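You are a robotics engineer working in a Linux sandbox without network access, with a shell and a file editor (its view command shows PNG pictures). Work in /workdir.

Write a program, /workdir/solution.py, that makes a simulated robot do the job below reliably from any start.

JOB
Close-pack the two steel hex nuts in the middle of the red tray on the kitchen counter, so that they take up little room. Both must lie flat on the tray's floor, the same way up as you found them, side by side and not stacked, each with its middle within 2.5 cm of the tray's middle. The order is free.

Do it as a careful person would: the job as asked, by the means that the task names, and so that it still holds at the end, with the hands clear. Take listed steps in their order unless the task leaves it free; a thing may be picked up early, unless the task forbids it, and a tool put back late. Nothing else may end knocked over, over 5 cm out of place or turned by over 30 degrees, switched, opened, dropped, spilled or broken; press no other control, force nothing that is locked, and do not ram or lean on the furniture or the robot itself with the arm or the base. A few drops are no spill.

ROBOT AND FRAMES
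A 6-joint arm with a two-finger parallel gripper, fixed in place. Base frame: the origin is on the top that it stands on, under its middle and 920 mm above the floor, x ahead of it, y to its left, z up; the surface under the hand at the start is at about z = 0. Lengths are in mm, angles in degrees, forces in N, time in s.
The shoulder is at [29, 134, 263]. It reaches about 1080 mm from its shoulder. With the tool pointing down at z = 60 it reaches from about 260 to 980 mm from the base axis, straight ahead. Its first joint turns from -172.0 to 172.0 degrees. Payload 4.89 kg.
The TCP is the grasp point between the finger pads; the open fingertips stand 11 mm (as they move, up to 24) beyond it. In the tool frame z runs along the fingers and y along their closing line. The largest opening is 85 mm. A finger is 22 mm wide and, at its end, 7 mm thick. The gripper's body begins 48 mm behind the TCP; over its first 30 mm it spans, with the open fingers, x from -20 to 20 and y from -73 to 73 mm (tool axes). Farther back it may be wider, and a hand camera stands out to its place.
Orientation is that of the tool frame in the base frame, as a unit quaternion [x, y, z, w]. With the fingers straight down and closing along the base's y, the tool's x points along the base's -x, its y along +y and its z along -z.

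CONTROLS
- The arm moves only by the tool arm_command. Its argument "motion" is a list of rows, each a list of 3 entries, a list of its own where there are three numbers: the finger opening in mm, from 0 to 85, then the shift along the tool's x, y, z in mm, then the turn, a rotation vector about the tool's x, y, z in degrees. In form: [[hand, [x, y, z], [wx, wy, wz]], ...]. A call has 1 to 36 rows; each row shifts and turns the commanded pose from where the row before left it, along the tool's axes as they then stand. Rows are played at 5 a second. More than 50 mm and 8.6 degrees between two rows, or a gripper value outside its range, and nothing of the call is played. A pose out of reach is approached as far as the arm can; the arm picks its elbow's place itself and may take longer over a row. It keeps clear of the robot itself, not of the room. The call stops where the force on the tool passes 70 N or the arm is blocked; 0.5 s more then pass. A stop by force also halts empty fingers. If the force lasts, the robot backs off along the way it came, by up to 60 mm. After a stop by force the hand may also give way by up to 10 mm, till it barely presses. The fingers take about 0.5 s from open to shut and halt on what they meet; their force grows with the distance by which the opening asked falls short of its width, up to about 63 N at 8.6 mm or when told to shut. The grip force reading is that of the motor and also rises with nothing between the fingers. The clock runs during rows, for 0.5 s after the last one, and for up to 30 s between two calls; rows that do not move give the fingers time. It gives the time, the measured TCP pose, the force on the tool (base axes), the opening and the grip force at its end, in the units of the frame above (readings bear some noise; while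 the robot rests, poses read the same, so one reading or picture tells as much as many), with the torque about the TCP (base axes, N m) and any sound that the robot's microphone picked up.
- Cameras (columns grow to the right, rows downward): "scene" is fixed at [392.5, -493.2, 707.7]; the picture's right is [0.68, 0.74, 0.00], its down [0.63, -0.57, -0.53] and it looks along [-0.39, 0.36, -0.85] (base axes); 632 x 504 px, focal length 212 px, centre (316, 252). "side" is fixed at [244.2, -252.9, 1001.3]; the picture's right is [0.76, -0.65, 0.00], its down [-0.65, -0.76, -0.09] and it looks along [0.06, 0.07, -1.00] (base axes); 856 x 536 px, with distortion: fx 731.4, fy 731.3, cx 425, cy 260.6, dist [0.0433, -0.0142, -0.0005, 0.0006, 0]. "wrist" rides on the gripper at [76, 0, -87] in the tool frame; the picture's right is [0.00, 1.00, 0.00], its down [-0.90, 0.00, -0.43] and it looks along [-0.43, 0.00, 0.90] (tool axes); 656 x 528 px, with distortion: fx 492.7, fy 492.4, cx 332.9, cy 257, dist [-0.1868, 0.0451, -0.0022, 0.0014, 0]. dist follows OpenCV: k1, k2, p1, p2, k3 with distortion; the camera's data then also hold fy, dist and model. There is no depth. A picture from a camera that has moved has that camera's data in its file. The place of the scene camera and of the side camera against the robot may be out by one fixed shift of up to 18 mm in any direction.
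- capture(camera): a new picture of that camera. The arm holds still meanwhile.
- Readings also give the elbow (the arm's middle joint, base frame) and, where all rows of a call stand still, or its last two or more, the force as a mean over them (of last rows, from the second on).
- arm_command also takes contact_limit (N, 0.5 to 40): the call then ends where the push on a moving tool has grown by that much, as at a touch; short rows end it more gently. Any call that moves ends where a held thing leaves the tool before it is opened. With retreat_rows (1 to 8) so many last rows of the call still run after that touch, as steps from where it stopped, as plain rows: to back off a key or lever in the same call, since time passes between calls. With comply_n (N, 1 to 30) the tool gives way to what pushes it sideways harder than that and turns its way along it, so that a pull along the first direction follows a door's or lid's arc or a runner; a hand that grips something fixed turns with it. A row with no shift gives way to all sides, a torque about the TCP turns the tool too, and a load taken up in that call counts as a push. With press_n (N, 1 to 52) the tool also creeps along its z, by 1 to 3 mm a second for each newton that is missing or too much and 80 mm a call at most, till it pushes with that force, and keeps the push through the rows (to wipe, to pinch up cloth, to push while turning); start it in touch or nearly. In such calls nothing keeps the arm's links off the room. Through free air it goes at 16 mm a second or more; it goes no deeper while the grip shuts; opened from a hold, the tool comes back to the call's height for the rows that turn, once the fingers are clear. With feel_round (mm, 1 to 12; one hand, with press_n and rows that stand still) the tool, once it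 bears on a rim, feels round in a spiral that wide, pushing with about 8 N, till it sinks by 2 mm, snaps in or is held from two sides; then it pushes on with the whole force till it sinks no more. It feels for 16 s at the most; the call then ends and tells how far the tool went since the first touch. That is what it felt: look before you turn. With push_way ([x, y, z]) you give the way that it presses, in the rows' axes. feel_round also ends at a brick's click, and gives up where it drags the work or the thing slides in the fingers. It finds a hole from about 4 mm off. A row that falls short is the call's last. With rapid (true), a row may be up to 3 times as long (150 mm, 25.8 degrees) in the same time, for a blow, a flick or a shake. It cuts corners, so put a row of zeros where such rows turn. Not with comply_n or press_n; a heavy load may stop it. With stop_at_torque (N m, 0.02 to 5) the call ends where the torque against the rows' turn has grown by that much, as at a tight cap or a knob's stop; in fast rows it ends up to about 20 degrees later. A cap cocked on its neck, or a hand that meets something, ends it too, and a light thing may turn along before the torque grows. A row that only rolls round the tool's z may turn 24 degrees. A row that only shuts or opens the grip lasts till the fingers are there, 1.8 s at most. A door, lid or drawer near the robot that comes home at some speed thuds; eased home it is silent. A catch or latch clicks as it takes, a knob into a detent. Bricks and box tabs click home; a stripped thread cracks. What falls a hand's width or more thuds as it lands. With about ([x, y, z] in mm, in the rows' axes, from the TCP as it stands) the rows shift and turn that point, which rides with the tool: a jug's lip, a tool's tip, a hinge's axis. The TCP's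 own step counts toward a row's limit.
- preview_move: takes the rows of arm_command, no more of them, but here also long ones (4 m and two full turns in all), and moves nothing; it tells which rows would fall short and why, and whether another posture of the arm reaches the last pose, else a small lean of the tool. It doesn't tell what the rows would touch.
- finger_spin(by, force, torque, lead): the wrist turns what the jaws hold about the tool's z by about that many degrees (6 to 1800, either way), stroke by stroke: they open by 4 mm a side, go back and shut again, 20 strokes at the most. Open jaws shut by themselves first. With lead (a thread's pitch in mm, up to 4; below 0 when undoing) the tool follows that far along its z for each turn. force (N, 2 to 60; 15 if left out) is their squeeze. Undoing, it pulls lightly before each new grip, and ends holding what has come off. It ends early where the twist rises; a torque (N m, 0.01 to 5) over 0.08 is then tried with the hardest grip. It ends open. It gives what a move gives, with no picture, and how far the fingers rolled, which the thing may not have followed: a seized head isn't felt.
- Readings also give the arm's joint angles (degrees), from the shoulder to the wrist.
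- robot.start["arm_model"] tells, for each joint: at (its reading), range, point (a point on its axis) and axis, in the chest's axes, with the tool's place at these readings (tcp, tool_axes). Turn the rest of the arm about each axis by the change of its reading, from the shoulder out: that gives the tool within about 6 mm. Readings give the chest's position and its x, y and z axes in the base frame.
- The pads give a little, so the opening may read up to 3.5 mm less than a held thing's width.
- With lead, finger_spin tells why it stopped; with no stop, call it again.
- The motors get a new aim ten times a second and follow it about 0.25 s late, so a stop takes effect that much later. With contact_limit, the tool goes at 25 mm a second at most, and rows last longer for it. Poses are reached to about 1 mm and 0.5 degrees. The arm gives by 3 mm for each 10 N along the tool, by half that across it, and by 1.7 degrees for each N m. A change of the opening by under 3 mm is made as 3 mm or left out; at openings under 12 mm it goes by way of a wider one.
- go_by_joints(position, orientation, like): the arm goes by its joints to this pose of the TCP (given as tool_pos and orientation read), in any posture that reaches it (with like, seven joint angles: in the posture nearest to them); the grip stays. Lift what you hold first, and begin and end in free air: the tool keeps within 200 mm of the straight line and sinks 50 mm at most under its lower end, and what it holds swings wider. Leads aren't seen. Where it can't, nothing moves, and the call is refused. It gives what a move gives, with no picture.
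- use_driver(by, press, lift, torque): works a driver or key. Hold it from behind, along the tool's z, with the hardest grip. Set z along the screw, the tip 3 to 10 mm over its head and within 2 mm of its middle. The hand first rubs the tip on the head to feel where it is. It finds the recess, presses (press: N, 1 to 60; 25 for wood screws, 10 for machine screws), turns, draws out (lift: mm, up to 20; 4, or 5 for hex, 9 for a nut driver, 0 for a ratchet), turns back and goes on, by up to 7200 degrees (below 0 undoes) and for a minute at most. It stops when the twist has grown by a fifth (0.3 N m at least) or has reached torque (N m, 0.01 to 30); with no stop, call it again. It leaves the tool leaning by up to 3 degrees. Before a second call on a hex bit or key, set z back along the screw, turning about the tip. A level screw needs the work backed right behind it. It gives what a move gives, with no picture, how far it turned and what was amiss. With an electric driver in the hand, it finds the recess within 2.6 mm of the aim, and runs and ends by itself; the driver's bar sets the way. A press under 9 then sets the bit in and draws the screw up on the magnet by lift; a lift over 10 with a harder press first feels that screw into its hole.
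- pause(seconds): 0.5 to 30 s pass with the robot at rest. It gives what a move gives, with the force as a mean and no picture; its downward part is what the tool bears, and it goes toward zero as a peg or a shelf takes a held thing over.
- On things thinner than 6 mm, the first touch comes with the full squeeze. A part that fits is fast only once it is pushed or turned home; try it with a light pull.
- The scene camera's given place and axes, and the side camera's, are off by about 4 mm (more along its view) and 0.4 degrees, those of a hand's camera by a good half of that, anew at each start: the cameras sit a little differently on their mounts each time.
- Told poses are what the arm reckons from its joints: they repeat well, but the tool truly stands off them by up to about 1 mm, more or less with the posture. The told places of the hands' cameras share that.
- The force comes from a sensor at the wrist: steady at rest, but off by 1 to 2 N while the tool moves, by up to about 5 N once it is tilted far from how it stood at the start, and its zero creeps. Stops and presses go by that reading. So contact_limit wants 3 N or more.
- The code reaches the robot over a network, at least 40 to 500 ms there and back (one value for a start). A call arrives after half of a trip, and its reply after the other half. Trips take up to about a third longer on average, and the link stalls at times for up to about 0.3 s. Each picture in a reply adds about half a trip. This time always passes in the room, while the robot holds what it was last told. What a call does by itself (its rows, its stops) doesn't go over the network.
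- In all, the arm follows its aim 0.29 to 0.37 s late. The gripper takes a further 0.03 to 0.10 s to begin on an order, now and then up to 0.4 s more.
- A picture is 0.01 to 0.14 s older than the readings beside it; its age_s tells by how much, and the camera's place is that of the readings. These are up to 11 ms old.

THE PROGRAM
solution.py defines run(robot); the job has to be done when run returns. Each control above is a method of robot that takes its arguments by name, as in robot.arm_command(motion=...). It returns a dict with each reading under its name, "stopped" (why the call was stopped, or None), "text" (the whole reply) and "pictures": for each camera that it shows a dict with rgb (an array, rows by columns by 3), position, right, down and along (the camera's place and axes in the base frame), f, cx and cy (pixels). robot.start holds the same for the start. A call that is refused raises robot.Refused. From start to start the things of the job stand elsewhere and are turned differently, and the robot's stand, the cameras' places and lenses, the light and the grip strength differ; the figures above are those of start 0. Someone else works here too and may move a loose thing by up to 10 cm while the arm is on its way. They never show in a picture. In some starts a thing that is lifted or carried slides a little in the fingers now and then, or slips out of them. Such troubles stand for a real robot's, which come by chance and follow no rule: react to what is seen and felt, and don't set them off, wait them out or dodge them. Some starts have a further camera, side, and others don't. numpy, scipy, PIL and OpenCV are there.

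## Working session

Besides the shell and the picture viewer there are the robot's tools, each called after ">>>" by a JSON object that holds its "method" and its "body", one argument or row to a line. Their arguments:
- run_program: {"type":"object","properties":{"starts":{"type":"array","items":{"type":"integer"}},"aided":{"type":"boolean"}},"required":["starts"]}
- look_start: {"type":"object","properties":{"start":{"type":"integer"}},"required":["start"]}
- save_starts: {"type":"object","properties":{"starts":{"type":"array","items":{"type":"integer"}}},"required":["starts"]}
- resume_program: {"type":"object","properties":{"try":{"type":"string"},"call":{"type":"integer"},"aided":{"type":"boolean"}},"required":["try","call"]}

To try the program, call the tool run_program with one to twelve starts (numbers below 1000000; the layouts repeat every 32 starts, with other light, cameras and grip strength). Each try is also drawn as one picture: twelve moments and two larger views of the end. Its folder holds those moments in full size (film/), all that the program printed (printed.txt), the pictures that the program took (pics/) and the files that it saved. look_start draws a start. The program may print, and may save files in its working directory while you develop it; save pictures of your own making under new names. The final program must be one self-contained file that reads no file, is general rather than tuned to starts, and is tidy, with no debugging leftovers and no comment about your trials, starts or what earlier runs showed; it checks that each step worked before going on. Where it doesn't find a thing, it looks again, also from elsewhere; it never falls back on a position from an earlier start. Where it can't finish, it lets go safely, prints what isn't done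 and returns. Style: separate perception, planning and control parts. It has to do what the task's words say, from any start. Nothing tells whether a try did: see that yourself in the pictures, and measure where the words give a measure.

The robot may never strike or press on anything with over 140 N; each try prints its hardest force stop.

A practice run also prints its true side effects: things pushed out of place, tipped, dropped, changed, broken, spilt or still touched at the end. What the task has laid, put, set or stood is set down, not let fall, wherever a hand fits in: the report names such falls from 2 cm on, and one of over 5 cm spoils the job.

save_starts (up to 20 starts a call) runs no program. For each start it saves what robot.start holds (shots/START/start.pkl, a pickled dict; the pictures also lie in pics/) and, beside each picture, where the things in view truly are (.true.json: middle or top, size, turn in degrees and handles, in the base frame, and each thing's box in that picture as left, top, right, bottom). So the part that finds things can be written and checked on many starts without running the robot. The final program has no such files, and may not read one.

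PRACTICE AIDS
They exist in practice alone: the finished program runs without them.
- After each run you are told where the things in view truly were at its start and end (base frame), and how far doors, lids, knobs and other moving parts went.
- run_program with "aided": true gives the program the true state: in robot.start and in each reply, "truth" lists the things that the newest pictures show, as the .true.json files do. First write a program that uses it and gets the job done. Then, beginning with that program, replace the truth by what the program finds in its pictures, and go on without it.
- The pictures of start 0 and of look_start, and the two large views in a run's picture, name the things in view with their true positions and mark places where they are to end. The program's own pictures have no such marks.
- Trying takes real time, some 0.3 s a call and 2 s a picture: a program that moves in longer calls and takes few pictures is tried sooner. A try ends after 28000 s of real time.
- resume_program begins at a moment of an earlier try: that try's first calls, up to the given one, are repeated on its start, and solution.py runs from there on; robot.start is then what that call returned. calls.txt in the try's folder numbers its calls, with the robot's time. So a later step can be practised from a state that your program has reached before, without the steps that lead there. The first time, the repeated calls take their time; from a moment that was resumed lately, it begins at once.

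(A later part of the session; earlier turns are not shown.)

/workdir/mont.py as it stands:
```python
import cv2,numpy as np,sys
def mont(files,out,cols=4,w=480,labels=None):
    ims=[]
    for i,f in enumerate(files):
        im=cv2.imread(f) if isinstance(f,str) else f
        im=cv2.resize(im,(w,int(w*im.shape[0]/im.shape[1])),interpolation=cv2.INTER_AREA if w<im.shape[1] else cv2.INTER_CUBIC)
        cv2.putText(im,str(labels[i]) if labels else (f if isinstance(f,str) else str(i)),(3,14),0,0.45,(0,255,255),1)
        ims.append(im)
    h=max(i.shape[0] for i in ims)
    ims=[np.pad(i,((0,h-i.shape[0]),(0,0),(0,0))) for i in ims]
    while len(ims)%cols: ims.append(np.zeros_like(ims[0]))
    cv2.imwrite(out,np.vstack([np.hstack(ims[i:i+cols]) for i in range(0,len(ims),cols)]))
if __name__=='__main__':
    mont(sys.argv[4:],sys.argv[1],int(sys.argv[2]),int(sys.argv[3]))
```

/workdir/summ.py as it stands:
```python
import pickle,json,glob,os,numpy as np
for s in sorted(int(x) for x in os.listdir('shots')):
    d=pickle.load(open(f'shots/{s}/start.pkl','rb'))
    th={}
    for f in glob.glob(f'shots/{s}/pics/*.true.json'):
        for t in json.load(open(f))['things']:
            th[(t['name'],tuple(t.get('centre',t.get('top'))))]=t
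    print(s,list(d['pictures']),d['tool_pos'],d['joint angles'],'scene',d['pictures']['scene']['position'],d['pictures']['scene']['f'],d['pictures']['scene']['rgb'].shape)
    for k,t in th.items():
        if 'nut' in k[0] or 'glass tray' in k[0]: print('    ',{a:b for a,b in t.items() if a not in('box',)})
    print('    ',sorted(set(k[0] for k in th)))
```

View /workdir/runs/004_start0/film.png

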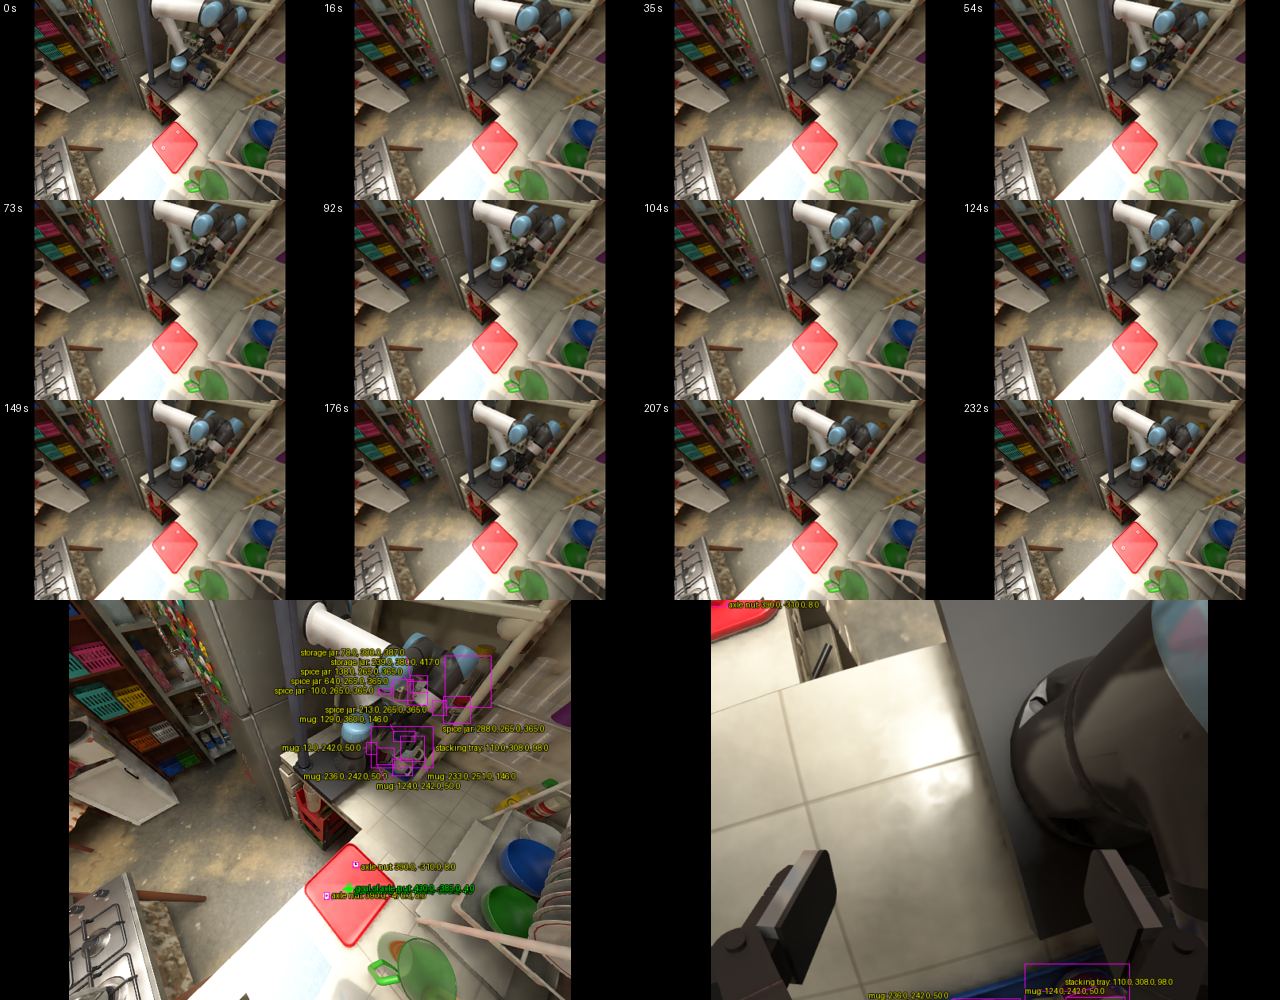

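```bash
cd /workdir; python3 - <<'E'
import cv2,glob,numpy as np
from mont import mont
r=lambda s,c:cv2.imread(f'shots/{s}/pics/000_{c}.png')
mont([r(0,'scene')[0:280,250:600],r(32,'scene')[0:280,200:550],r(7,'scene')[0:280,0:350],r(13,'scene')[0:280,282:632]],'m1.png',2,950)
mont([r(0,'side'),r(32,'side'),r(32,'wrist'),r(32,'scene')],'m2.png',2,850)
E
```

```text
(no output)
```

View /workdir/m1.png

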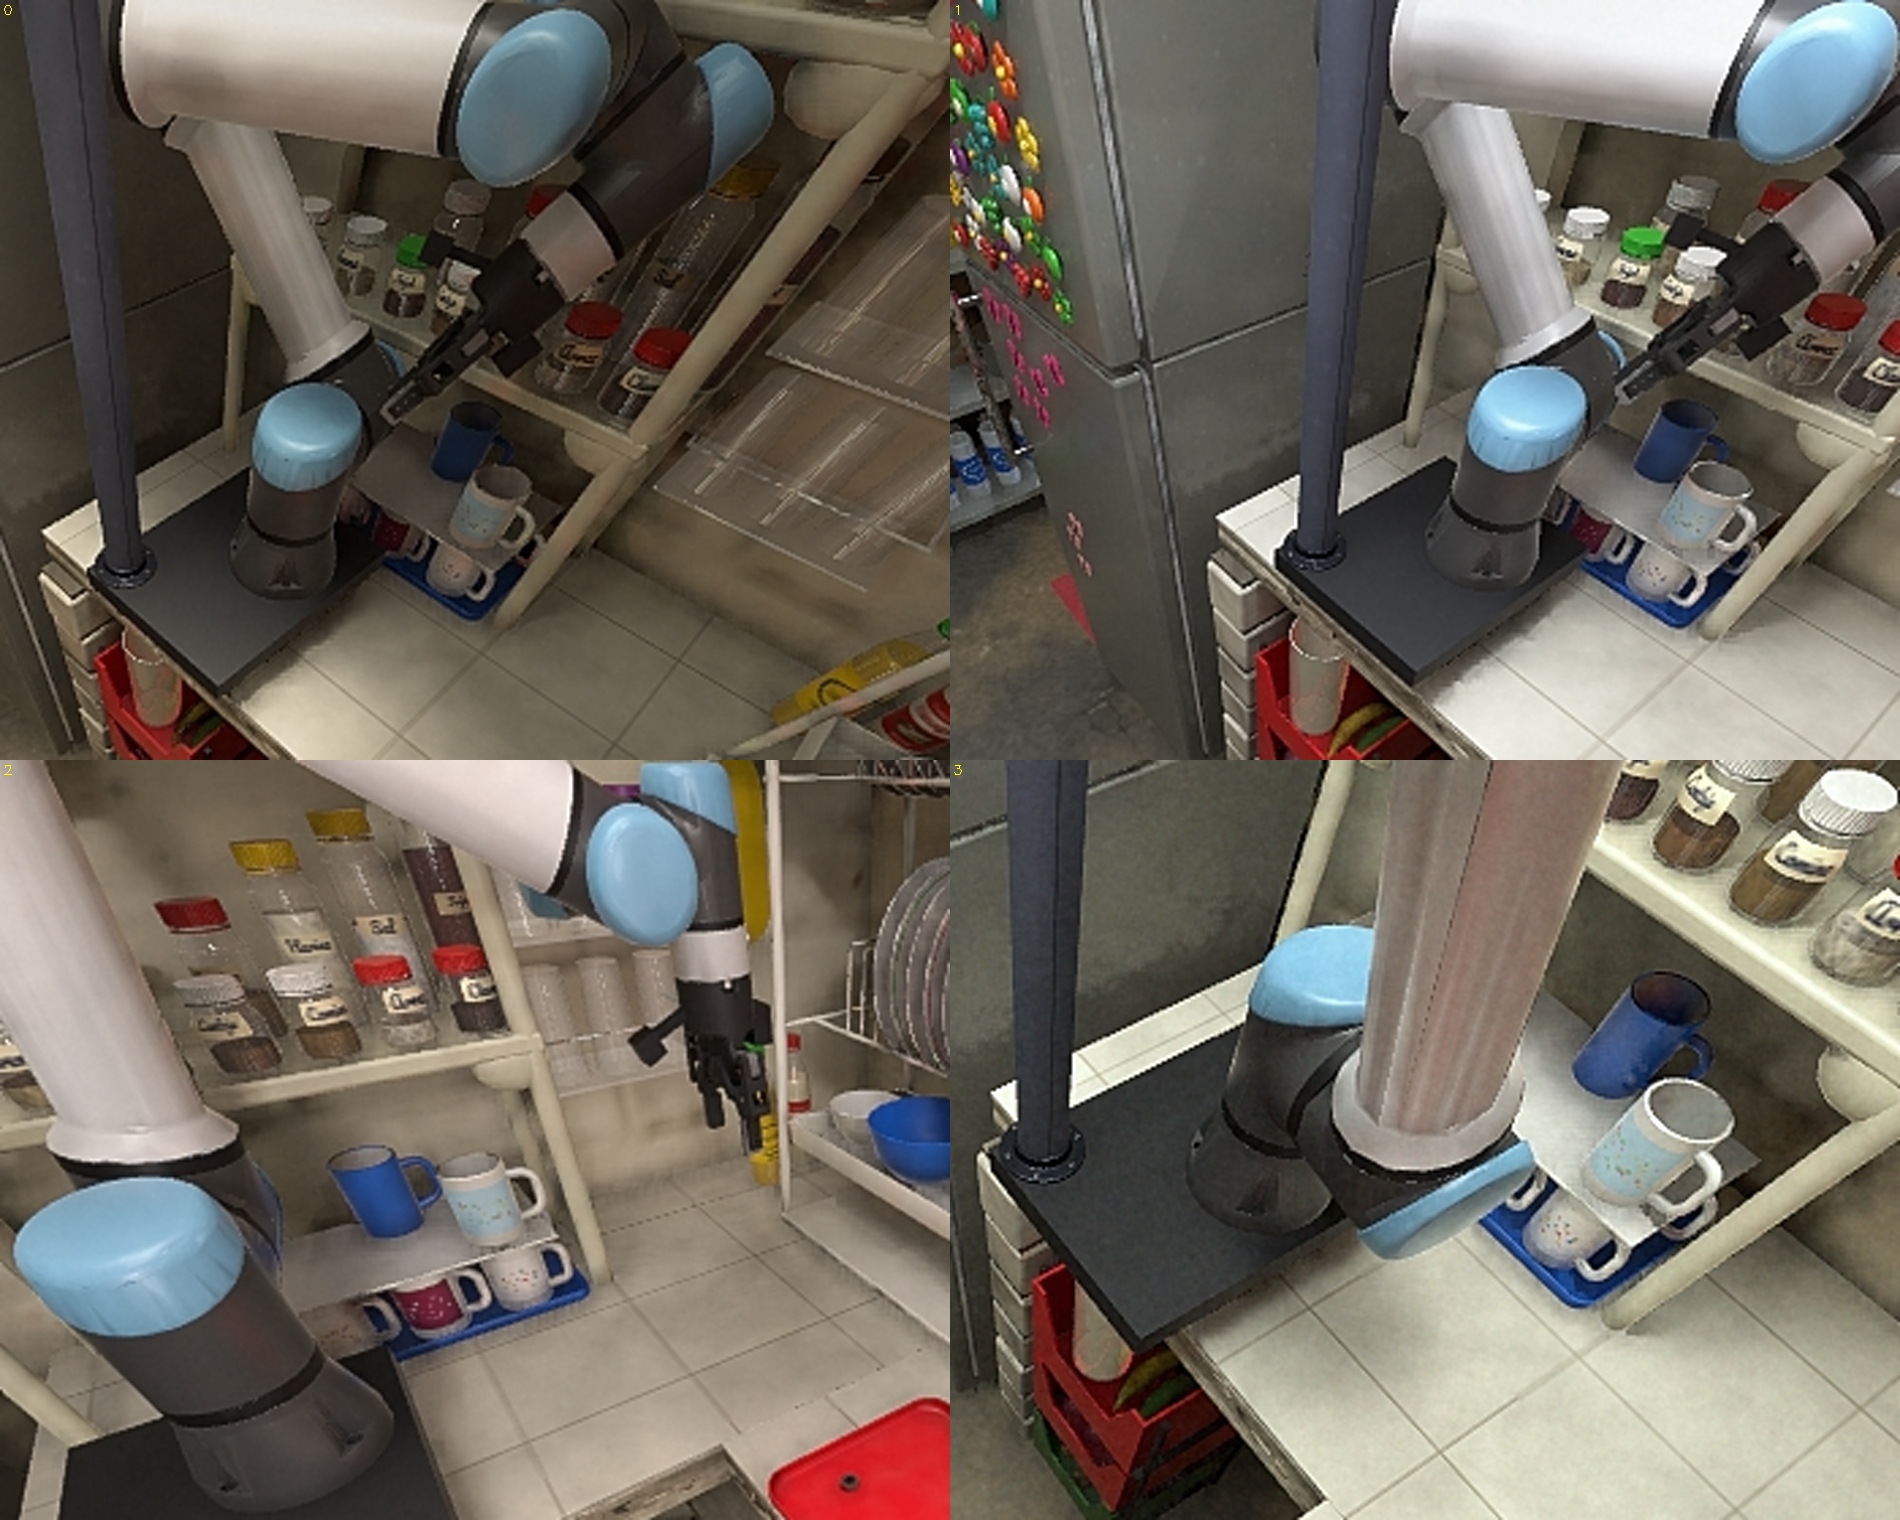

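View /workdir/m2.png

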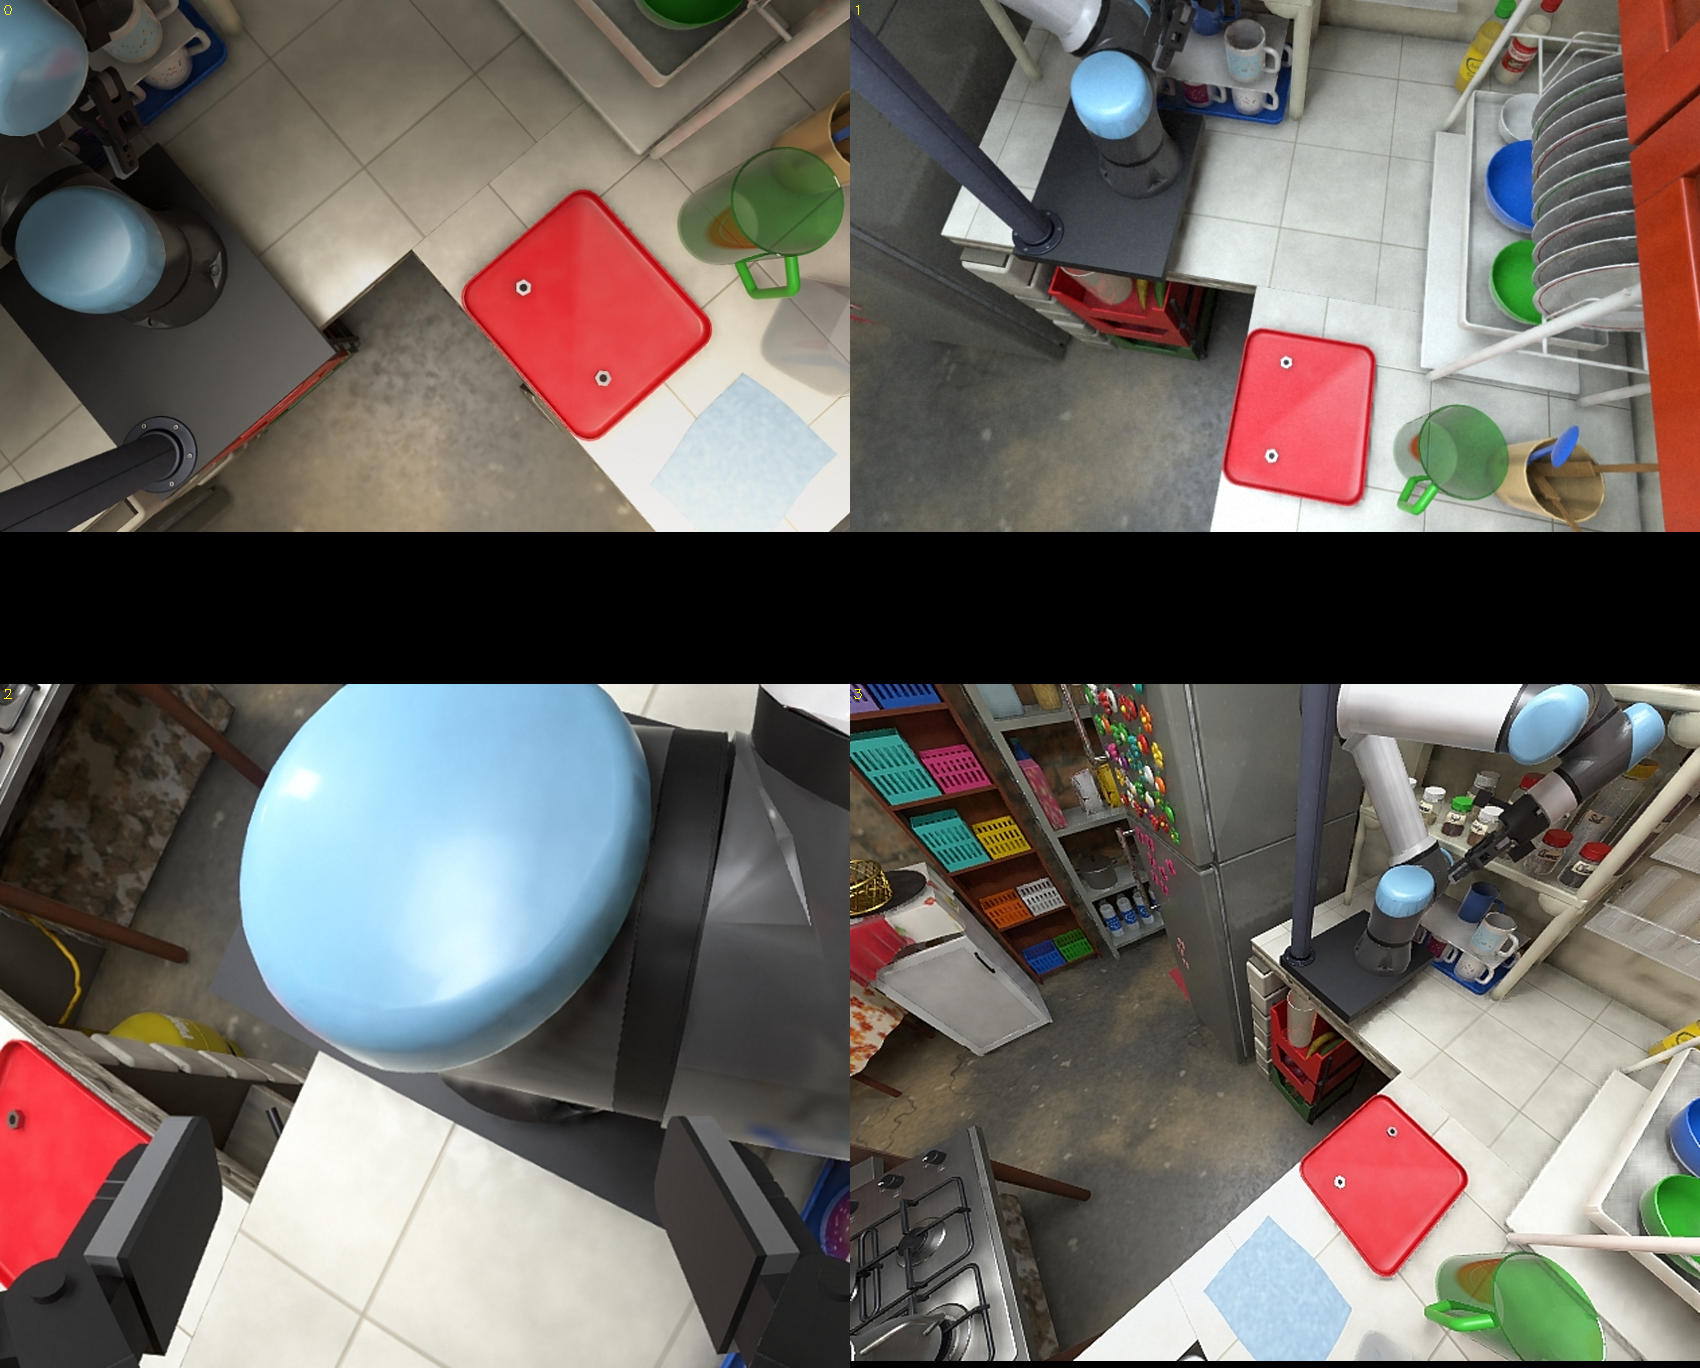

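```bash
cd /workdir; cat > geo.py <<'E'
import pickle,numpy as np,cv2
def cam(s,c): return pickle.load(open(f'shots/{s}/start.pkl','rb'))['pictures'][c]
def ray(p,uv):
    K=np.array([[p['f'],0,p['cx']],[0,p.get('fy',p['f']),p['cy']],[0,0,1]])
    n=cv2.undistortPoints(np.array([[uv]],float),K,np.array(p.get('dist',np.zeros(5)),float))[0,0]
    return n[0]*p['right']+n[1]*p['down']+p['along']
def on(p,uv,ax,v):
    d=ray(p,uv); return np.round(p['position']+d*(v-p['position'][ax])/d[ax])
def proj(p,X):
    K=np.array([[p['f'],0,p['cx']],[0,p.get('fy',p['f']),p['cy']],[0,0,1]])
    c=(np.array(X,float)-p['position'])@np.array([p['right'],p['down'],p['along']]).T
    return cv2.projectPoints(c.reshape(-1,3),np.zeros(3),np.zeros(3),K,np.array(p.get('dist',np.zeros(5)),float))[0][:,0]
if __name__=='__main__':
    k=950/350
    p=cam(0,'scene'); f=lambda u,v:(u/k+250,v/k)
    print('right foot',on(p,f(503,622),2,0),'left foot',on(p,f(230,450),2,0))
    for y in (190,205,220):
        print(y,'shelf R',on(p,f(630,447),1,y),'shelf L',on(p,f(238,262),1,y),'upper R',on(p,f(940,55),1,y))
    p=cam(32,'scene'); f=lambda u,v:((u-950)/k+200,v/k)
    print('right foot',on(p,f(1712,632),2,0),'left foot',on(p,f(1411,442),2,0))
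    for y in (190,205,220):
        print(y,'shelf R',on(p,f(1885,445),1,y),'shelf L',on(p,f(1440,255),1,y))
    p=cam(32,'side'); f=lambda u,v:((u-850)*856/850,v*856/850)
    print('right foot',on(p,f(1296,116),2,0),'left foot',on(p,f(1035,78),2,0),'dish post',on(p,f(1430,378),2,0),'pole',on(p,f(1038,232),2,100))
    import json
    for s in (0,32,7,13):
      for c in ('scene','side','wrist'):
        for t in json.load(open(f'shots/{s}/pics/000_{c}.true.json'))['things']:
            if 'rack' in t['name']: print(t)
E
python3 geo.py; grep MOVE runs/004_start0/printed.txt | sed -e 's/.* j //' | cut -c1-130 | head -30; python3 - <<'E'
import cv2,glob,numpy as np
from mont import mont
fs=sorted(glob.glob('runs/004_start0/film/*.png'))
mont([cv2.imread(f)[0:220,260:560] for f in (fs[0],fs[1],fs[5],fs[-1])],'m1.png',2,900)
E
```

```text
right foot [324. 252.   0.] left foot [-261.  239.    0.]
190 shelf R [323. 190. 340.] shelf L [-232.  190.  339.] upper R [329. 190. 613.]
205 shelf R [322. 205. 332.] shelf L [-246.  205.  331.] upper R [328. 205. 611.]
220 shelf R [320. 220. 324.] shelf L [-260.  220.  322.] upper R [326. 220. 609.]
right foot [328. 241.   0.] left foot [-272.  242.    0.]
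190 shelf R [338. 190. 333.] shelf L [-251.  190.  330.]
205 shelf R [337. 205. 326.] shelf L [-262.  205.  323.]
220 shelf R [336. 220. 319.] shelf L [-274.  220.  316.]
right foot [316. 220.   0.] left foot [-281.  219.    0.] dish post [ 643. -303.    0.] pole [ -97. -180.  100.]
[6.9, -40.1, 0.0, 128.8, 62.0, 113.3, -6.1] [-211.9, -26.0, 587.9] stopped in row 4: the arm was blocked (upper arm on something o
[5.0, -40.3, 0.0, 129.2, 63.6, 113.4, -8.6] [-214.9, -17.0, 586.8] stopped in row 3: the arm was blocked (upper arm on something o
[6.8, -40.2, 0.0, 129.2, 62.3, 113.5, -7.3] [-214.0, -24.9, 587.1] stopped in row 3: the arm was blocked (upper arm on something o
[6.5, -40.6, 0.0, 129.5, 62.8, 113.7, -9.0] [-216.0, -24.0, 586.0] stopped in row 3: the arm was blocked (upper arm on something o
[6.8, -40.6, 0.0, 129.9, 63.1, 114.0, -8.7] [-215.2, -26.0, 585.8] stopped in row 3: the arm was blocked (upper arm on something o
[3.7, -42.4, 0.1, 132.4, 66.9, 116.0, -18.1] [-225.9, -11.9, 577.1] stopped in row 3: the arm was blocked (upper arm on something 
[3.7, -42.4, 0.1, 132.6, 67.0, 116.1, -19.0] [-225.9, -11.9, 577.1] stopped in row 2: the arm was blocked (upper arm on something 
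[3.6, -42.6, 0.1, 132.7, 67.5, 116.4, -19.8] [-226.9, -11.1, 576.0] stopped in row 1: the arm was blocked (upper arm on something 
[3.5, -42.8, 0.1, 132.8, 67.8, 116.4, -20.4] [-227.8, -10.9, 575.0] stopped in row 2: the arm was blocked (upper arm on something 
[3.5, -42.8, 0.1, 133.4, 68.4, 116.2, -21.1] [-229.0, -11.2, 575.1] stopped in row 2: the arm was blocked (upper arm on something 
[3.6, -42.8, 0.1, 133.4, 68.4, 116.2, -21.4] [-228.0, -10.9, 575.1] stopped in row 2: the arm was blocked (upper arm on something 
[3.6, -42.8, 0.1, 133.6, 68.7, 116.3, -22.4] [-229.0, -11.1, 574.9] stopped in row 2: the arm was blocked (upper arm on something 
[3.6, -43.1, 0.1, 133.6, 68.7, 116.1, -22.7] [-230.0, -11.1, 573.1] stopped in row 2: the arm was blocked (upper arm on something 
[3.3, -43.6, 0.1, 135.2, 71.2, 116.6, -28.7] [-233.2, -9.8, 571.0] stopped in row 1: the arm was blocked (upper arm on something o
[3.3, -43.6, 0.1, 135.3, 71.3, 116.7, -29.2] [-233.2, -9.8, 571.0] stopped in row 2: the arm was blocked (upper arm on something o
[3.4, -43.7, 0.1, 135.4, 71.7, 116.7, -30.3] [-233.1, -9.9, 570.9] stopped in row 2: the arm was blocked (upper arm on something o
[3.3, -43.8, 0.1, 135.5, 71.9, 116.7, -30.9] [-233.9, -10.0, 570.1] stopped in row 2: the arm was blocked (upper arm on something 
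[3.2, -43.9, 0.1, 135.6, 72.0, 116.5, -31.5] [-235.1, -10.1, 569.2] stopped in row 2: the arm was blocked (upper arm on something 
[3.3, -44.0, 0.1, 135.7, 72.1, 116.2, -32.7] [-235.1, -10.1, 569.2] stopped in row 2: the arm was blocked (upper arm on something 
[3.4, -44.2, 0.1, 135.8, 72.2, 116.2, -33.0] [-236.0, -9.9, 567.9] stopped in row 2: the arm was blocked (upper arm on something o
[3.6, -44.1, 0.1, 135.7, 72.3, 116.1, -33.5] [-236.1, -10.9, 568.1] stopped in row 2: the arm was blocked (upper arm on something 
[2.9, -44.9, 0.1, 137.3, 74.9, 116.4, -39.0] [-240.1, -8.2, 563.9] stopped in row 1: the arm was blocked (upper arm on something o
[2.9, -44.9, 0.1, 137.3, 74.9, 116.4, -39.1] [-240.1, -8.2, 563.9] stopped in row 2: the arm was blocked (upper arm on something o
[2.9, -44.9, 0.1, 137.5, 75.4, 116.4, -40.9] [-240.1, -8.1, 563.8] stopped in row 2: the arm was blocked (upper arm on something o
[2.9, -44.9, 0.1, 137.5, 75.5, 116.4, -41.4] [-240.1, -8.1, 563.8] stopped in row 2: the arm was blocked (upper arm on something o
[3.3, -44.7, 0.1, 137.6, 75.6, 116.3, -41.4] [-239.2, -10.1, 564.9] stopped in row 2: the arm was blocked (upper arm on something 
[3.0, -44.8, 0.1, 137.7, 75.8, 116.4, -42.1] [-240.1, -8.9, 563.8] stopped in row 2: the arm was blocked (upper arm on something o
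[3.0, -44.9, 0.1, 137.8, 76.0, 116.4, -42.5] [-240.0, -8.0, 564.0] stopped in row 2: the arm was blocked (upper arm on something o
[2.9, -44.9, 0.1, 138.0, 76.3, 116.4, -43.1] [-240.0, -8.0, 564.0] stopped in row 2: the arm was blocked (upper arm on something o
[2.9, -44.9, 0.1, 138.8, 78.0, 116.4, -47.4] [-240.0, -8.1, 564.1] stopped in row 3: the arm was blocked (upper arm on something o
```

View /workdir/m1.png

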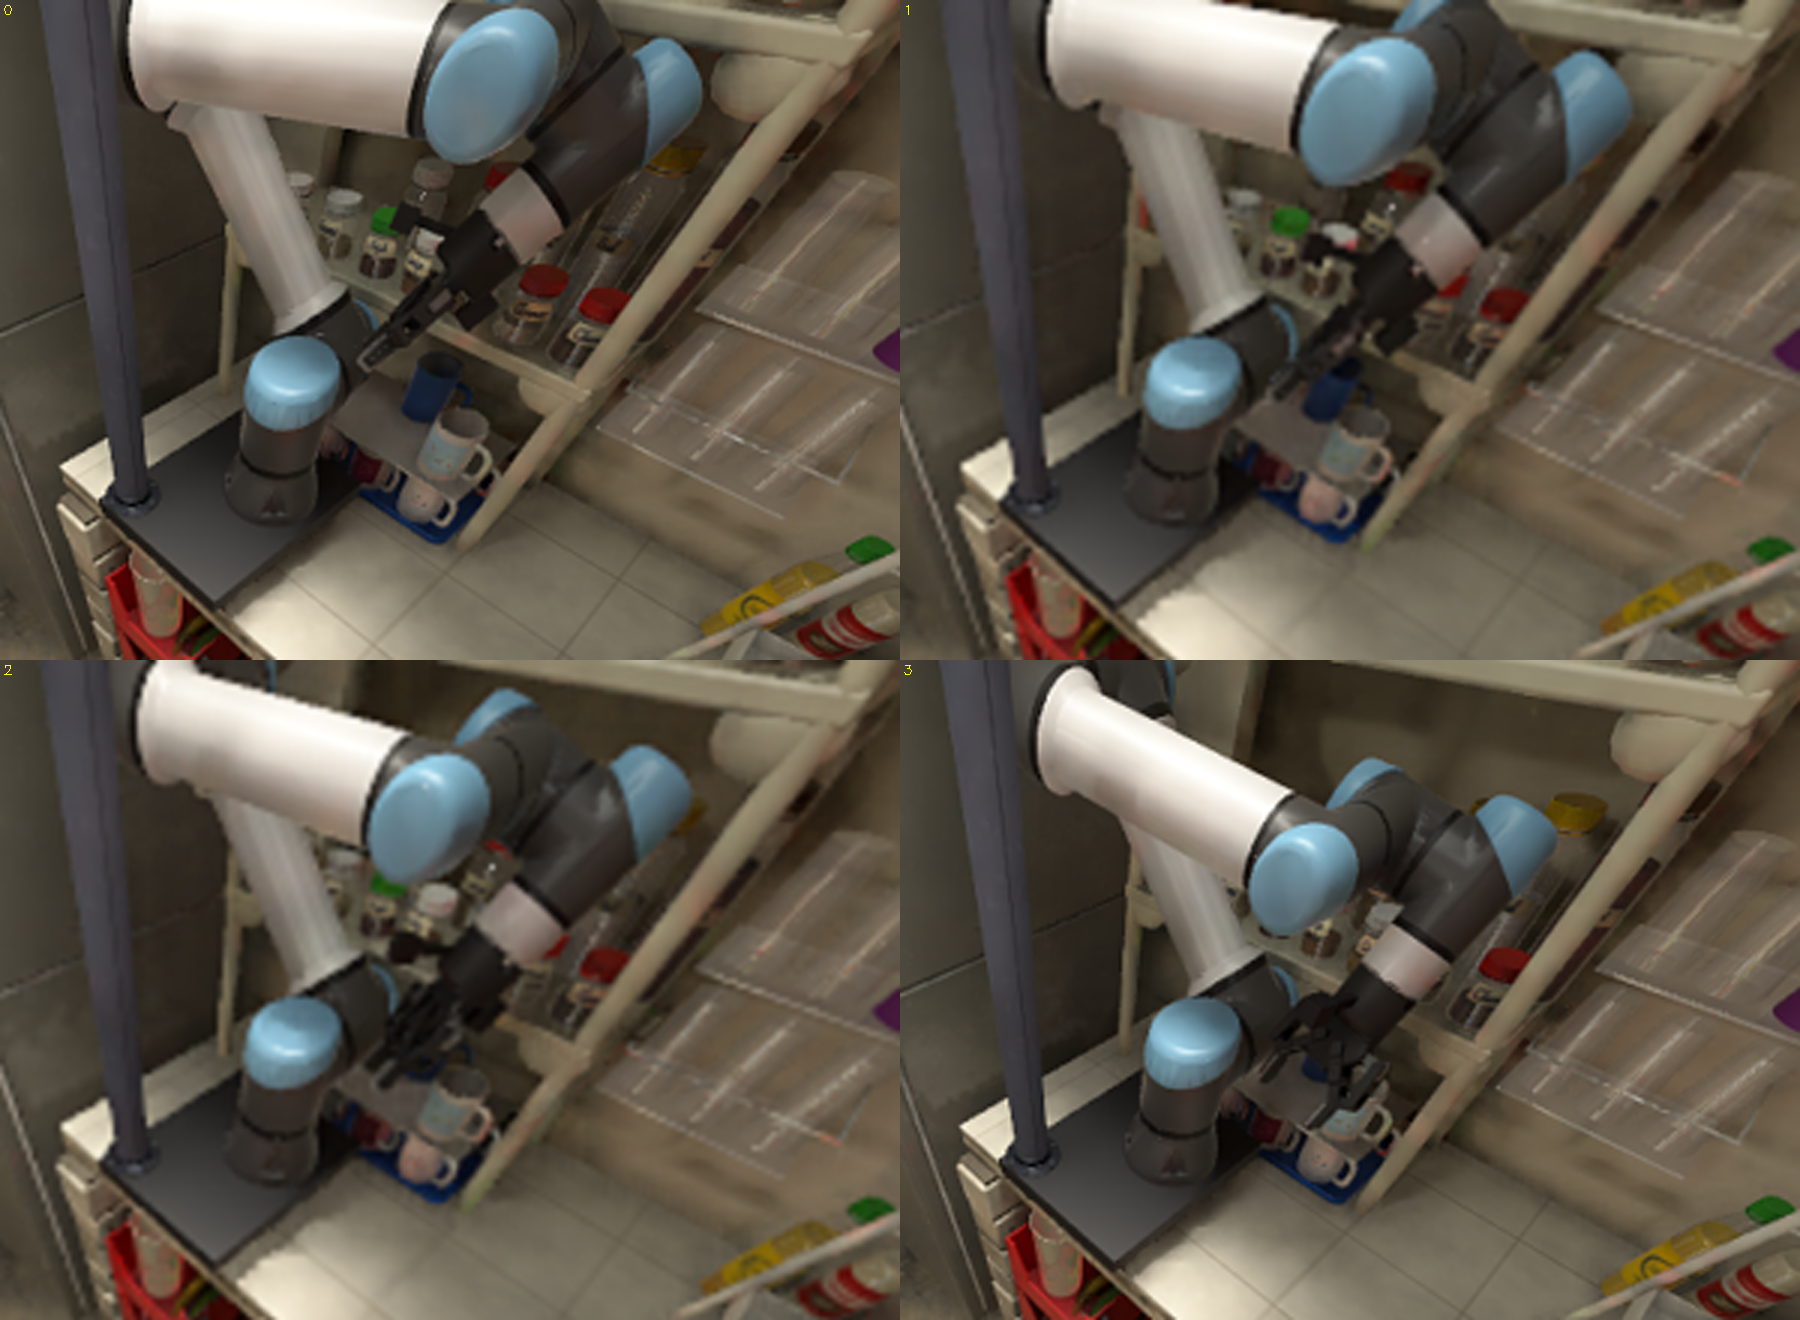

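```bash
cd /workdir; cat > probe2.py <<'E'
import numpy as np
from scipy.spatial.transform import Rotation as Rot
def fk(start,q):
    m=start['arm_model']; R=Rot.identity(); t=np.zeros(3)
    for at,p,a,v in zip(m['at'],m['point'],m['axis'],q):
        r=Rot.from_rotvec(np.radians(v-at)*np.array(a)); p=np.array(p)
        t=t+R.apply(p-r.apply(p)); R=R*r
    return R.apply(m['tcp'])+t+start['chest position'], R*Rot.from_matrix(np.array(m['tool_axes']).T)
class A:
    def __init__(s,robot): s.r=robot; s.last=robot.start
    def to(s,q1,step):
        q0=np.array(s.last['joint angles']); q1=np.array(q1,float)
        n=int(np.ceil(np.abs(q1-q0).max()/step)); P=[fk(s.r.start,q0+(q1-q0)*i/n) for i in range(n+1)]
        rows=[[85,a[1].inv().apply(b[0]-a[0]).tolist(),np.degrees((a[1].inv()*b[1]).as_rotvec()).tolist()] for a,b in zip(P,P[1:])]
        for i in range(0,len(rows),36):
            l=s.last=s.r.arm_command(motion=rows[i:i+36])
            print(l['t'],l['joint angles'],l['tool_pos'],l['stopped'])
            if l['stopped']: return False
        return True
def run(robot):
    a=A(robot); q=np.array(robot.start['joint angles'])
    f=robot.start['pictures']['scene']['position']
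    print(f, fk(robot.start,q)[0], robot.start['tool_pos'])
    mode=MODE
    if mode==1: q[1]=-52; q[3]=140; a.to(q,2)
    if mode==2:
        q[1]=-25; q[3]=65; q[4]=56-49; a.to(q,2)
    for j in np.arange(12,-3,-1.):
        q[0]=j
        if not a.to(q,0.34): break
E
sed 's/MODE/0/' probe2.py > solution.py
```

```text
(no output)
```

>>> {"method": "run_program", "body": {
  "starts": [0],
  "aided": true
}}

```text
start 0: the program ran to its end; ended at 16 s after 10 calls; force stops 0; side effects: none; picture: runs/005_start0/film.png
truly, at the start (base frame, mm): axle nut middle [390.0, -310.0, 8.0], turned 15.0 degrees; glass tray top [430.0, -390.0, 4.0], turned 90.0 degrees; axle nut middle [390.0, -470.0, 8.0], turned 45.0 degrees; spice jar middle [138.0, 265.0, 365.0], turned 23.0 degrees; spice jar middle [64.0, 265.0, 365.0], turned -18.0 degrees; spice jar middle [213.0, 265.0, 365.0], turned 23.0 degrees; spice jar middle [-10.0, 265.0, 365.0], turned 15.0 degrees; spice jar middle [288.0, 265.0, 365.0], turned 25.0 degrees; spice jar middle [-92.0, 265.0, 365.0], turned -8.0 degrees; mug middle [233.0, 251.0, 146.0], turned -15.0 degrees; storage jar middle [162.0, 380.0, 407.0], turned -1.0 degrees; storage jar lid middle [78.0, 380.0, 440.0], turned -17.0 degrees; storage jar middle [239.0, 380.0, 417.0], turned -2.0 degrees; stacking tray middle [110.0, 308.0, 98.0], turned 0.0 degrees; storage jar middle [-28.0, 380.0, 377.0], turned -17.0 degrees; mug middle [124.0, 242.0, 50.0], turned -25.0 degrees
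truly, at the end (base frame, mm): axle nut middle [390.0, -310.0, 8.0], turned 15.0 degrees; glass tray top [430.0, -390.0, 4.0], turned 90.0 degrees; axle nut middle [390.0, -470.0, 8.0], turned 45.0 degrees; spice jar middle [138.0, 265.0, 365.0], turned 23.0 degrees; spice jar middle [64.0, 265.0, 365.0], turned -18.0 degrees; spice jar middle [213.0, 265.0, 365.0], turned 23.0 degrees; spice jar middle [-10.0, 265.0, 365.0], turned 15.0 degrees; spice jar middle [288.0, 265.0, 365.0], turned 25.0 degrees; mug middle [233.0, 251.0, 146.0], turned -15.0 degrees; spice jar middle [-92.0, 265.0, 365.0], turned -8.0 degrees; storage jar middle [78.0, 380.0, 387.0], turned -17.0 degrees; storage jar lid middle [78.0, 380.0, 440.0], turned -17.0 degrees; storage jar middle [239.0, 380.0, 417.0], turned -2.0 degrees; stacking tray middle [110.0, 308.0, 98.0], turned 0.0 degrees; mug middle [124.0, 242.0, 50.0], turned -25.0 degrees; storage jar middle [-28.0, 380.0, 377.0], turned -17.0 degrees
[ 392.5 -493.2  707.7] [127.20789141  56.30149914 353.27164386] [127.4, 56.1, 353.5]
1.6 [12.0, -41.2, 0.0, 129.4, 56.2, 113.1, -1.0] [128.8, 54.7, 353.2] None
3.1 [11.0, -41.4, 0.0, 129.4, 56.1, 113.1, -1.0] [129.2, 53.1, 353.2] None
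4.6 [10.3, -41.1, 0.0, 129.3, 56.2, 112.9, -0.6] [130.6, 53.4, 353.0] None
6.3 [8.9, -41.3, 0.0, 129.4, 56.2, 113.0, -0.9] [131.6, 50.9, 353.0] None
7.8 [8.1, -41.2, 0.0, 129.6, 56.4, 113.0, -0.9] [132.2, 50.1, 352.1] None
9.5 [6.9, -41.3, 0.0, 129.3, 56.0, 112.9, -0.8] [132.6, 48.6, 353.8] None
11.0 [6.2, -41.2, 0.0, 129.3, 56.1, 113.0, -1.0] [133.9, 47.4, 353.8] None
12.7 [4.5, -41.7, 0.0, 129.5, 56.5, 113.0, -1.5] [135.1, 45.5, 352.9] None
14.1 [4.0, -41.4, 0.0, 129.5, 56.1, 113.0, -0.8] [134.4, 44.7, 353.0] None
15.4 [3.9, -41.5, 0.0, 129.5, 56.2, 113.0, -1.1] [135.0, 44.2, 353.3] stopped in row 3: the arm was blocked (upper arm on something outside); the commanded pose is now the measured one
```

>>> {"method": "save_starts", "body": {
  "starts": [64,96,128,160,1000,1001,1002,1003,50000,50001,50002,50003,777777,777778,999999,123456]
}}

```text
shots/64: start.pkl, pics/000_scene.true.json, pics/000_wrist.true.json, pics/000_side.true.json
shots/96: start.pkl, pics/000_scene.true.json, pics/000_wrist.true.json, pics/000_side.true.json
shots/128: start.pkl, pics/000_scene.true.json, pics/000_wrist.true.json, pics/000_side.true.json
shots/160: start.pkl, pics/000_scene.true.json, pics/000_wrist.true.json, pics/000_side.true.json
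shots/1000: start.pkl, pics/000_scene.true.json, pics/000_wrist.true.json, pics/000_side.true.json
shots/1001: start.pkl, pics/000_scene.true.json, pics/000_wrist.true.json, pics/000_side.true.json
shots/1002: start.pkl, pics/000_scene.true.json, pics/000_wrist.true.json, pics/000_side.true.json
shots/1003: start.pkl, pics/000_scene.true.json, pics/000_wrist.true.json, pics/000_side.true.json
shots/50000: start.pkl, pics/000_scene.true.json, pics/000_wrist.true.json, pics/000_side.true.json
shots/50001: start.pkl, pics/000_scene.true.json, pics/000_wrist.true.json, pics/000_side.true.json
shots/50002: start.pkl, pics/000_scene.true.json, pics/000_wrist.true.json, pics/000_side.true.json
shots/50003: start.pkl, pics/000_scene.true.json, pics/000_wrist.true.json, pics/000_side.true.json
shots/777777: start.pkl, pics/000_scene.true.json, pics/000_wrist.true.json, pics/000_side.true.json
shots/777778: start.pkl, pics/000_scene.true.json, pics/000_wrist.true.json, pics/000_side.true.json
shots/999999: start.pkl, pics/000_scene.true.json, pics/000_wrist.true.json, pics/000_side.true.json
shots/123456: start.pkl, pics/000_scene.true.json, pics/000_wrist.true.json, pics/000_side.true.json
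```

```bash
cd /workdir; python3 summ.py | grep -A2 -E "^(64|96|128|160|100.|5000.|77777.|999999|123456) " | grep -v "^--" | cut -c1-150 | grep -v "'name': 'axle"; sed 's/MODE/1/' probe2.py > solution.py
```

```text
64 ['scene', 'wrist', 'side'] [127.5, 55.9, 352.6] [13.0, -41.1, 0.0, 129.5, 56.2, 113.1, -0.9] scene [  58.8 -637.3  552.5] 267.3 (504, 632, 3)
     {'name': 'glass tray', 'top': [430.0, -390.0, 4.0], 'size': [264.0, 234.0], 'yaw': 90.0}
96 ['scene', 'wrist', 'side'] [127.4, 55.8, 352.8] [13.2, -41.2, 0.0, 129.4, 56.2, 113.1, -0.9] scene [ 224.7 -637.7  710. ] 277.8 (504, 632, 3)
     {'name': 'glass tray', 'top': [430.0, -390.0, 4.0], 'size': [264.0, 234.0], 'yaw': 90.0}
128 ['scene', 'wrist', 'side'] [127.0, 56.6, 352.3] [13.2, -41.2, 0.0, 129.5, 56.2, 112.9, -0.9] scene [  59.  -488.3  551.8] 257.3 (504, 632, 3)
     {'name': 'glass tray', 'top': [430.0, -390.0, 4.0], 'size': [264.0, 234.0], 'yaw': 90.0}
160 ['scene', 'wrist', 'side'] [127.3, 55.8, 352.8] [13.2, -41.2, 0.0, 129.5, 56.2, 113.1, -0.8] scene [ 405.  -637.5  710.3] 243.3 (504, 632, 3)
     {'name': 'glass tray', 'top': [430.0, -390.0, 4.0], 'size': [264.0, 234.0], 'yaw': 90.0}
1000 ['scene', 'wrist', 'side'] [582.0, -155.4, 206.6] [-30.9, 14.6, 0.0, 110.5, 125.2, 90.0, -30.9] scene [ 228.9 -639.9  710.3] 245.8 (504, 632, 3)
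     {'name': 'glass tray', 'top': [430.0, -340.0, 4.0], 'size': [264.0, 234.0], 'yaw': 90.0}
1001 ['scene', 'wrist', 'side'] [98.9, -463.0, 295.7] [-102.0, -2.3, 0.0, 114.9, 112.6, 90.0, -101.9] scene [ 393.8 -639.4  549.3] 250.3 (504, 632, 3)
     {'name': 'glass tray', 'top': [480.0, -340.0, 4.0], 'size': [264.0, 234.0], 'yaw': 90.0}
1002 ['scene', 'wrist', 'side'] [51.5, -635.3, 253.0] [-102.9, 22.6, 0.0, 91.6, 114.2, 90.0, -102.9] scene [ 391.5 -499.9  546.7] 216.9 (504, 632, 3)
     {'name': 'glass tray', 'top': [430.0, -340.0, 4.0], 'size': [264.0, 234.0], 'yaw': 90.0}
1003 ['scene', 'wrist', 'side'] [495.4, 1.4, 212.0] [-17.6, 0.0, 0.0, 126.7, 126.7, 90.1, -17.9] scene [ 231.4 -642.9  710.3] 280.7 (504, 632, 3)
     {'name': 'glass tray', 'top': [480.0, -340.0, 4.0], 'size': [264.0, 234.0], 'yaw': 90.0}
50000 ['scene', 'wrist', 'side'] [507.7, -105.6, 211.6] [-30.2, 3.4, 0.0, 123.2, 126.7, 90.0, -30.2] scene [ 228.5 -495.   547.4] 237.9 (504, 632, 3)
     {'name': 'glass tray', 'top': [480.0, -340.0, 4.0], 'size': [264.0, 234.0], 'yaw': 90.0}
50001 ['scene', 'wrist', 'side'] [505.0, -33.3, 262.8] [-21.7, -2.9, 0.0, 120.6, 117.8, 90.0, -21.8] scene [ 230.8 -640.8  551.1] 254.1 (504, 632, 3)
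     {'name': 'glass tray', 'top': [480.0, -340.0, 4.0], 'size': [264.0, 234.0], 'yaw': 90.0}
50002 ['scene', 'wrist', 'side'] [559.8, -28.0, 294.6] [-18.7, 2.8, 0.0, 109.9, 112.7, 90.1, -18.7] scene [ 233.2 -496.5  550.5] 313.0 (504, 632, 3)
     {'name': 'glass tray', 'top': [480.0, -340.0, 4.0], 'size': [264.0, 234.0], 'yaw': 90.0}
50003 ['scene', 'wrist', 'side'] [468.3, -254.6, 249.4] [-48.1, 3.0, 0.0, 117.0, 120.1, 90.0, -48.1] scene [ 231.1 -646.9  708.6] 315.5 (504, 632, 3)
     {'name': 'glass tray', 'top': [480.0, -340.0, 4.0], 'size': [264.0, 234.0], 'yaw': 90.0}
123456 ['scene', 'wrist', 'side'] [127.2, 55.9, 352.7] [13.1, -41.1, 0.0, 129.5, 56.1, 113.1, -0.8] scene [ 220.9 -490.   707.6] 237.0 (504, 632, 3)
     {'name': 'glass tray', 'top': [430.0, -390.0, 4.0], 'size': [264.0, 234.0], 'yaw': 90.0}
777777 ['scene', 'wrist', 'side'] [237.3, -417.9, 220.9] [-84.2, 1.7, 0.0, 123.3, 125.0, 90.0, -84.2] scene [ 393.3 -640.7  548.6] 235.7 (504, 632, 3)
     {'name': 'glass tray', 'top': [480.0, -340.0, 4.0], 'size': [264.0, 234.0], 'yaw': 90.0}
777778 ['scene', 'wrist', 'side'] [377.7, -217.7, 205.0] [-54.8, -6.8, 0.0, 134.1, 127.3, 90.0, -54.8] scene [  64.9 -649.8  551.8] 264.9 (504, 632, 3
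     {'name': 'glass tray', 'top': [480.0, -340.0, 4.0], 'size': [264.0, 234.0], 'yaw': 90.0}
999999 ['scene', 'wrist', 'side'] [460.0, -71.5, 200.6] [-29.3, -3.0, 0.0, 131.7, 128.7, 90.1, -29.3] scene [ 218.5 -638.9  708.4] 319.0 (504, 632, 3)
     {'name': 'glass tray', 'top': [480.0, -340.0, 4.0], 'size': [264.0, 234.0], 'yaw': 90.0}
```

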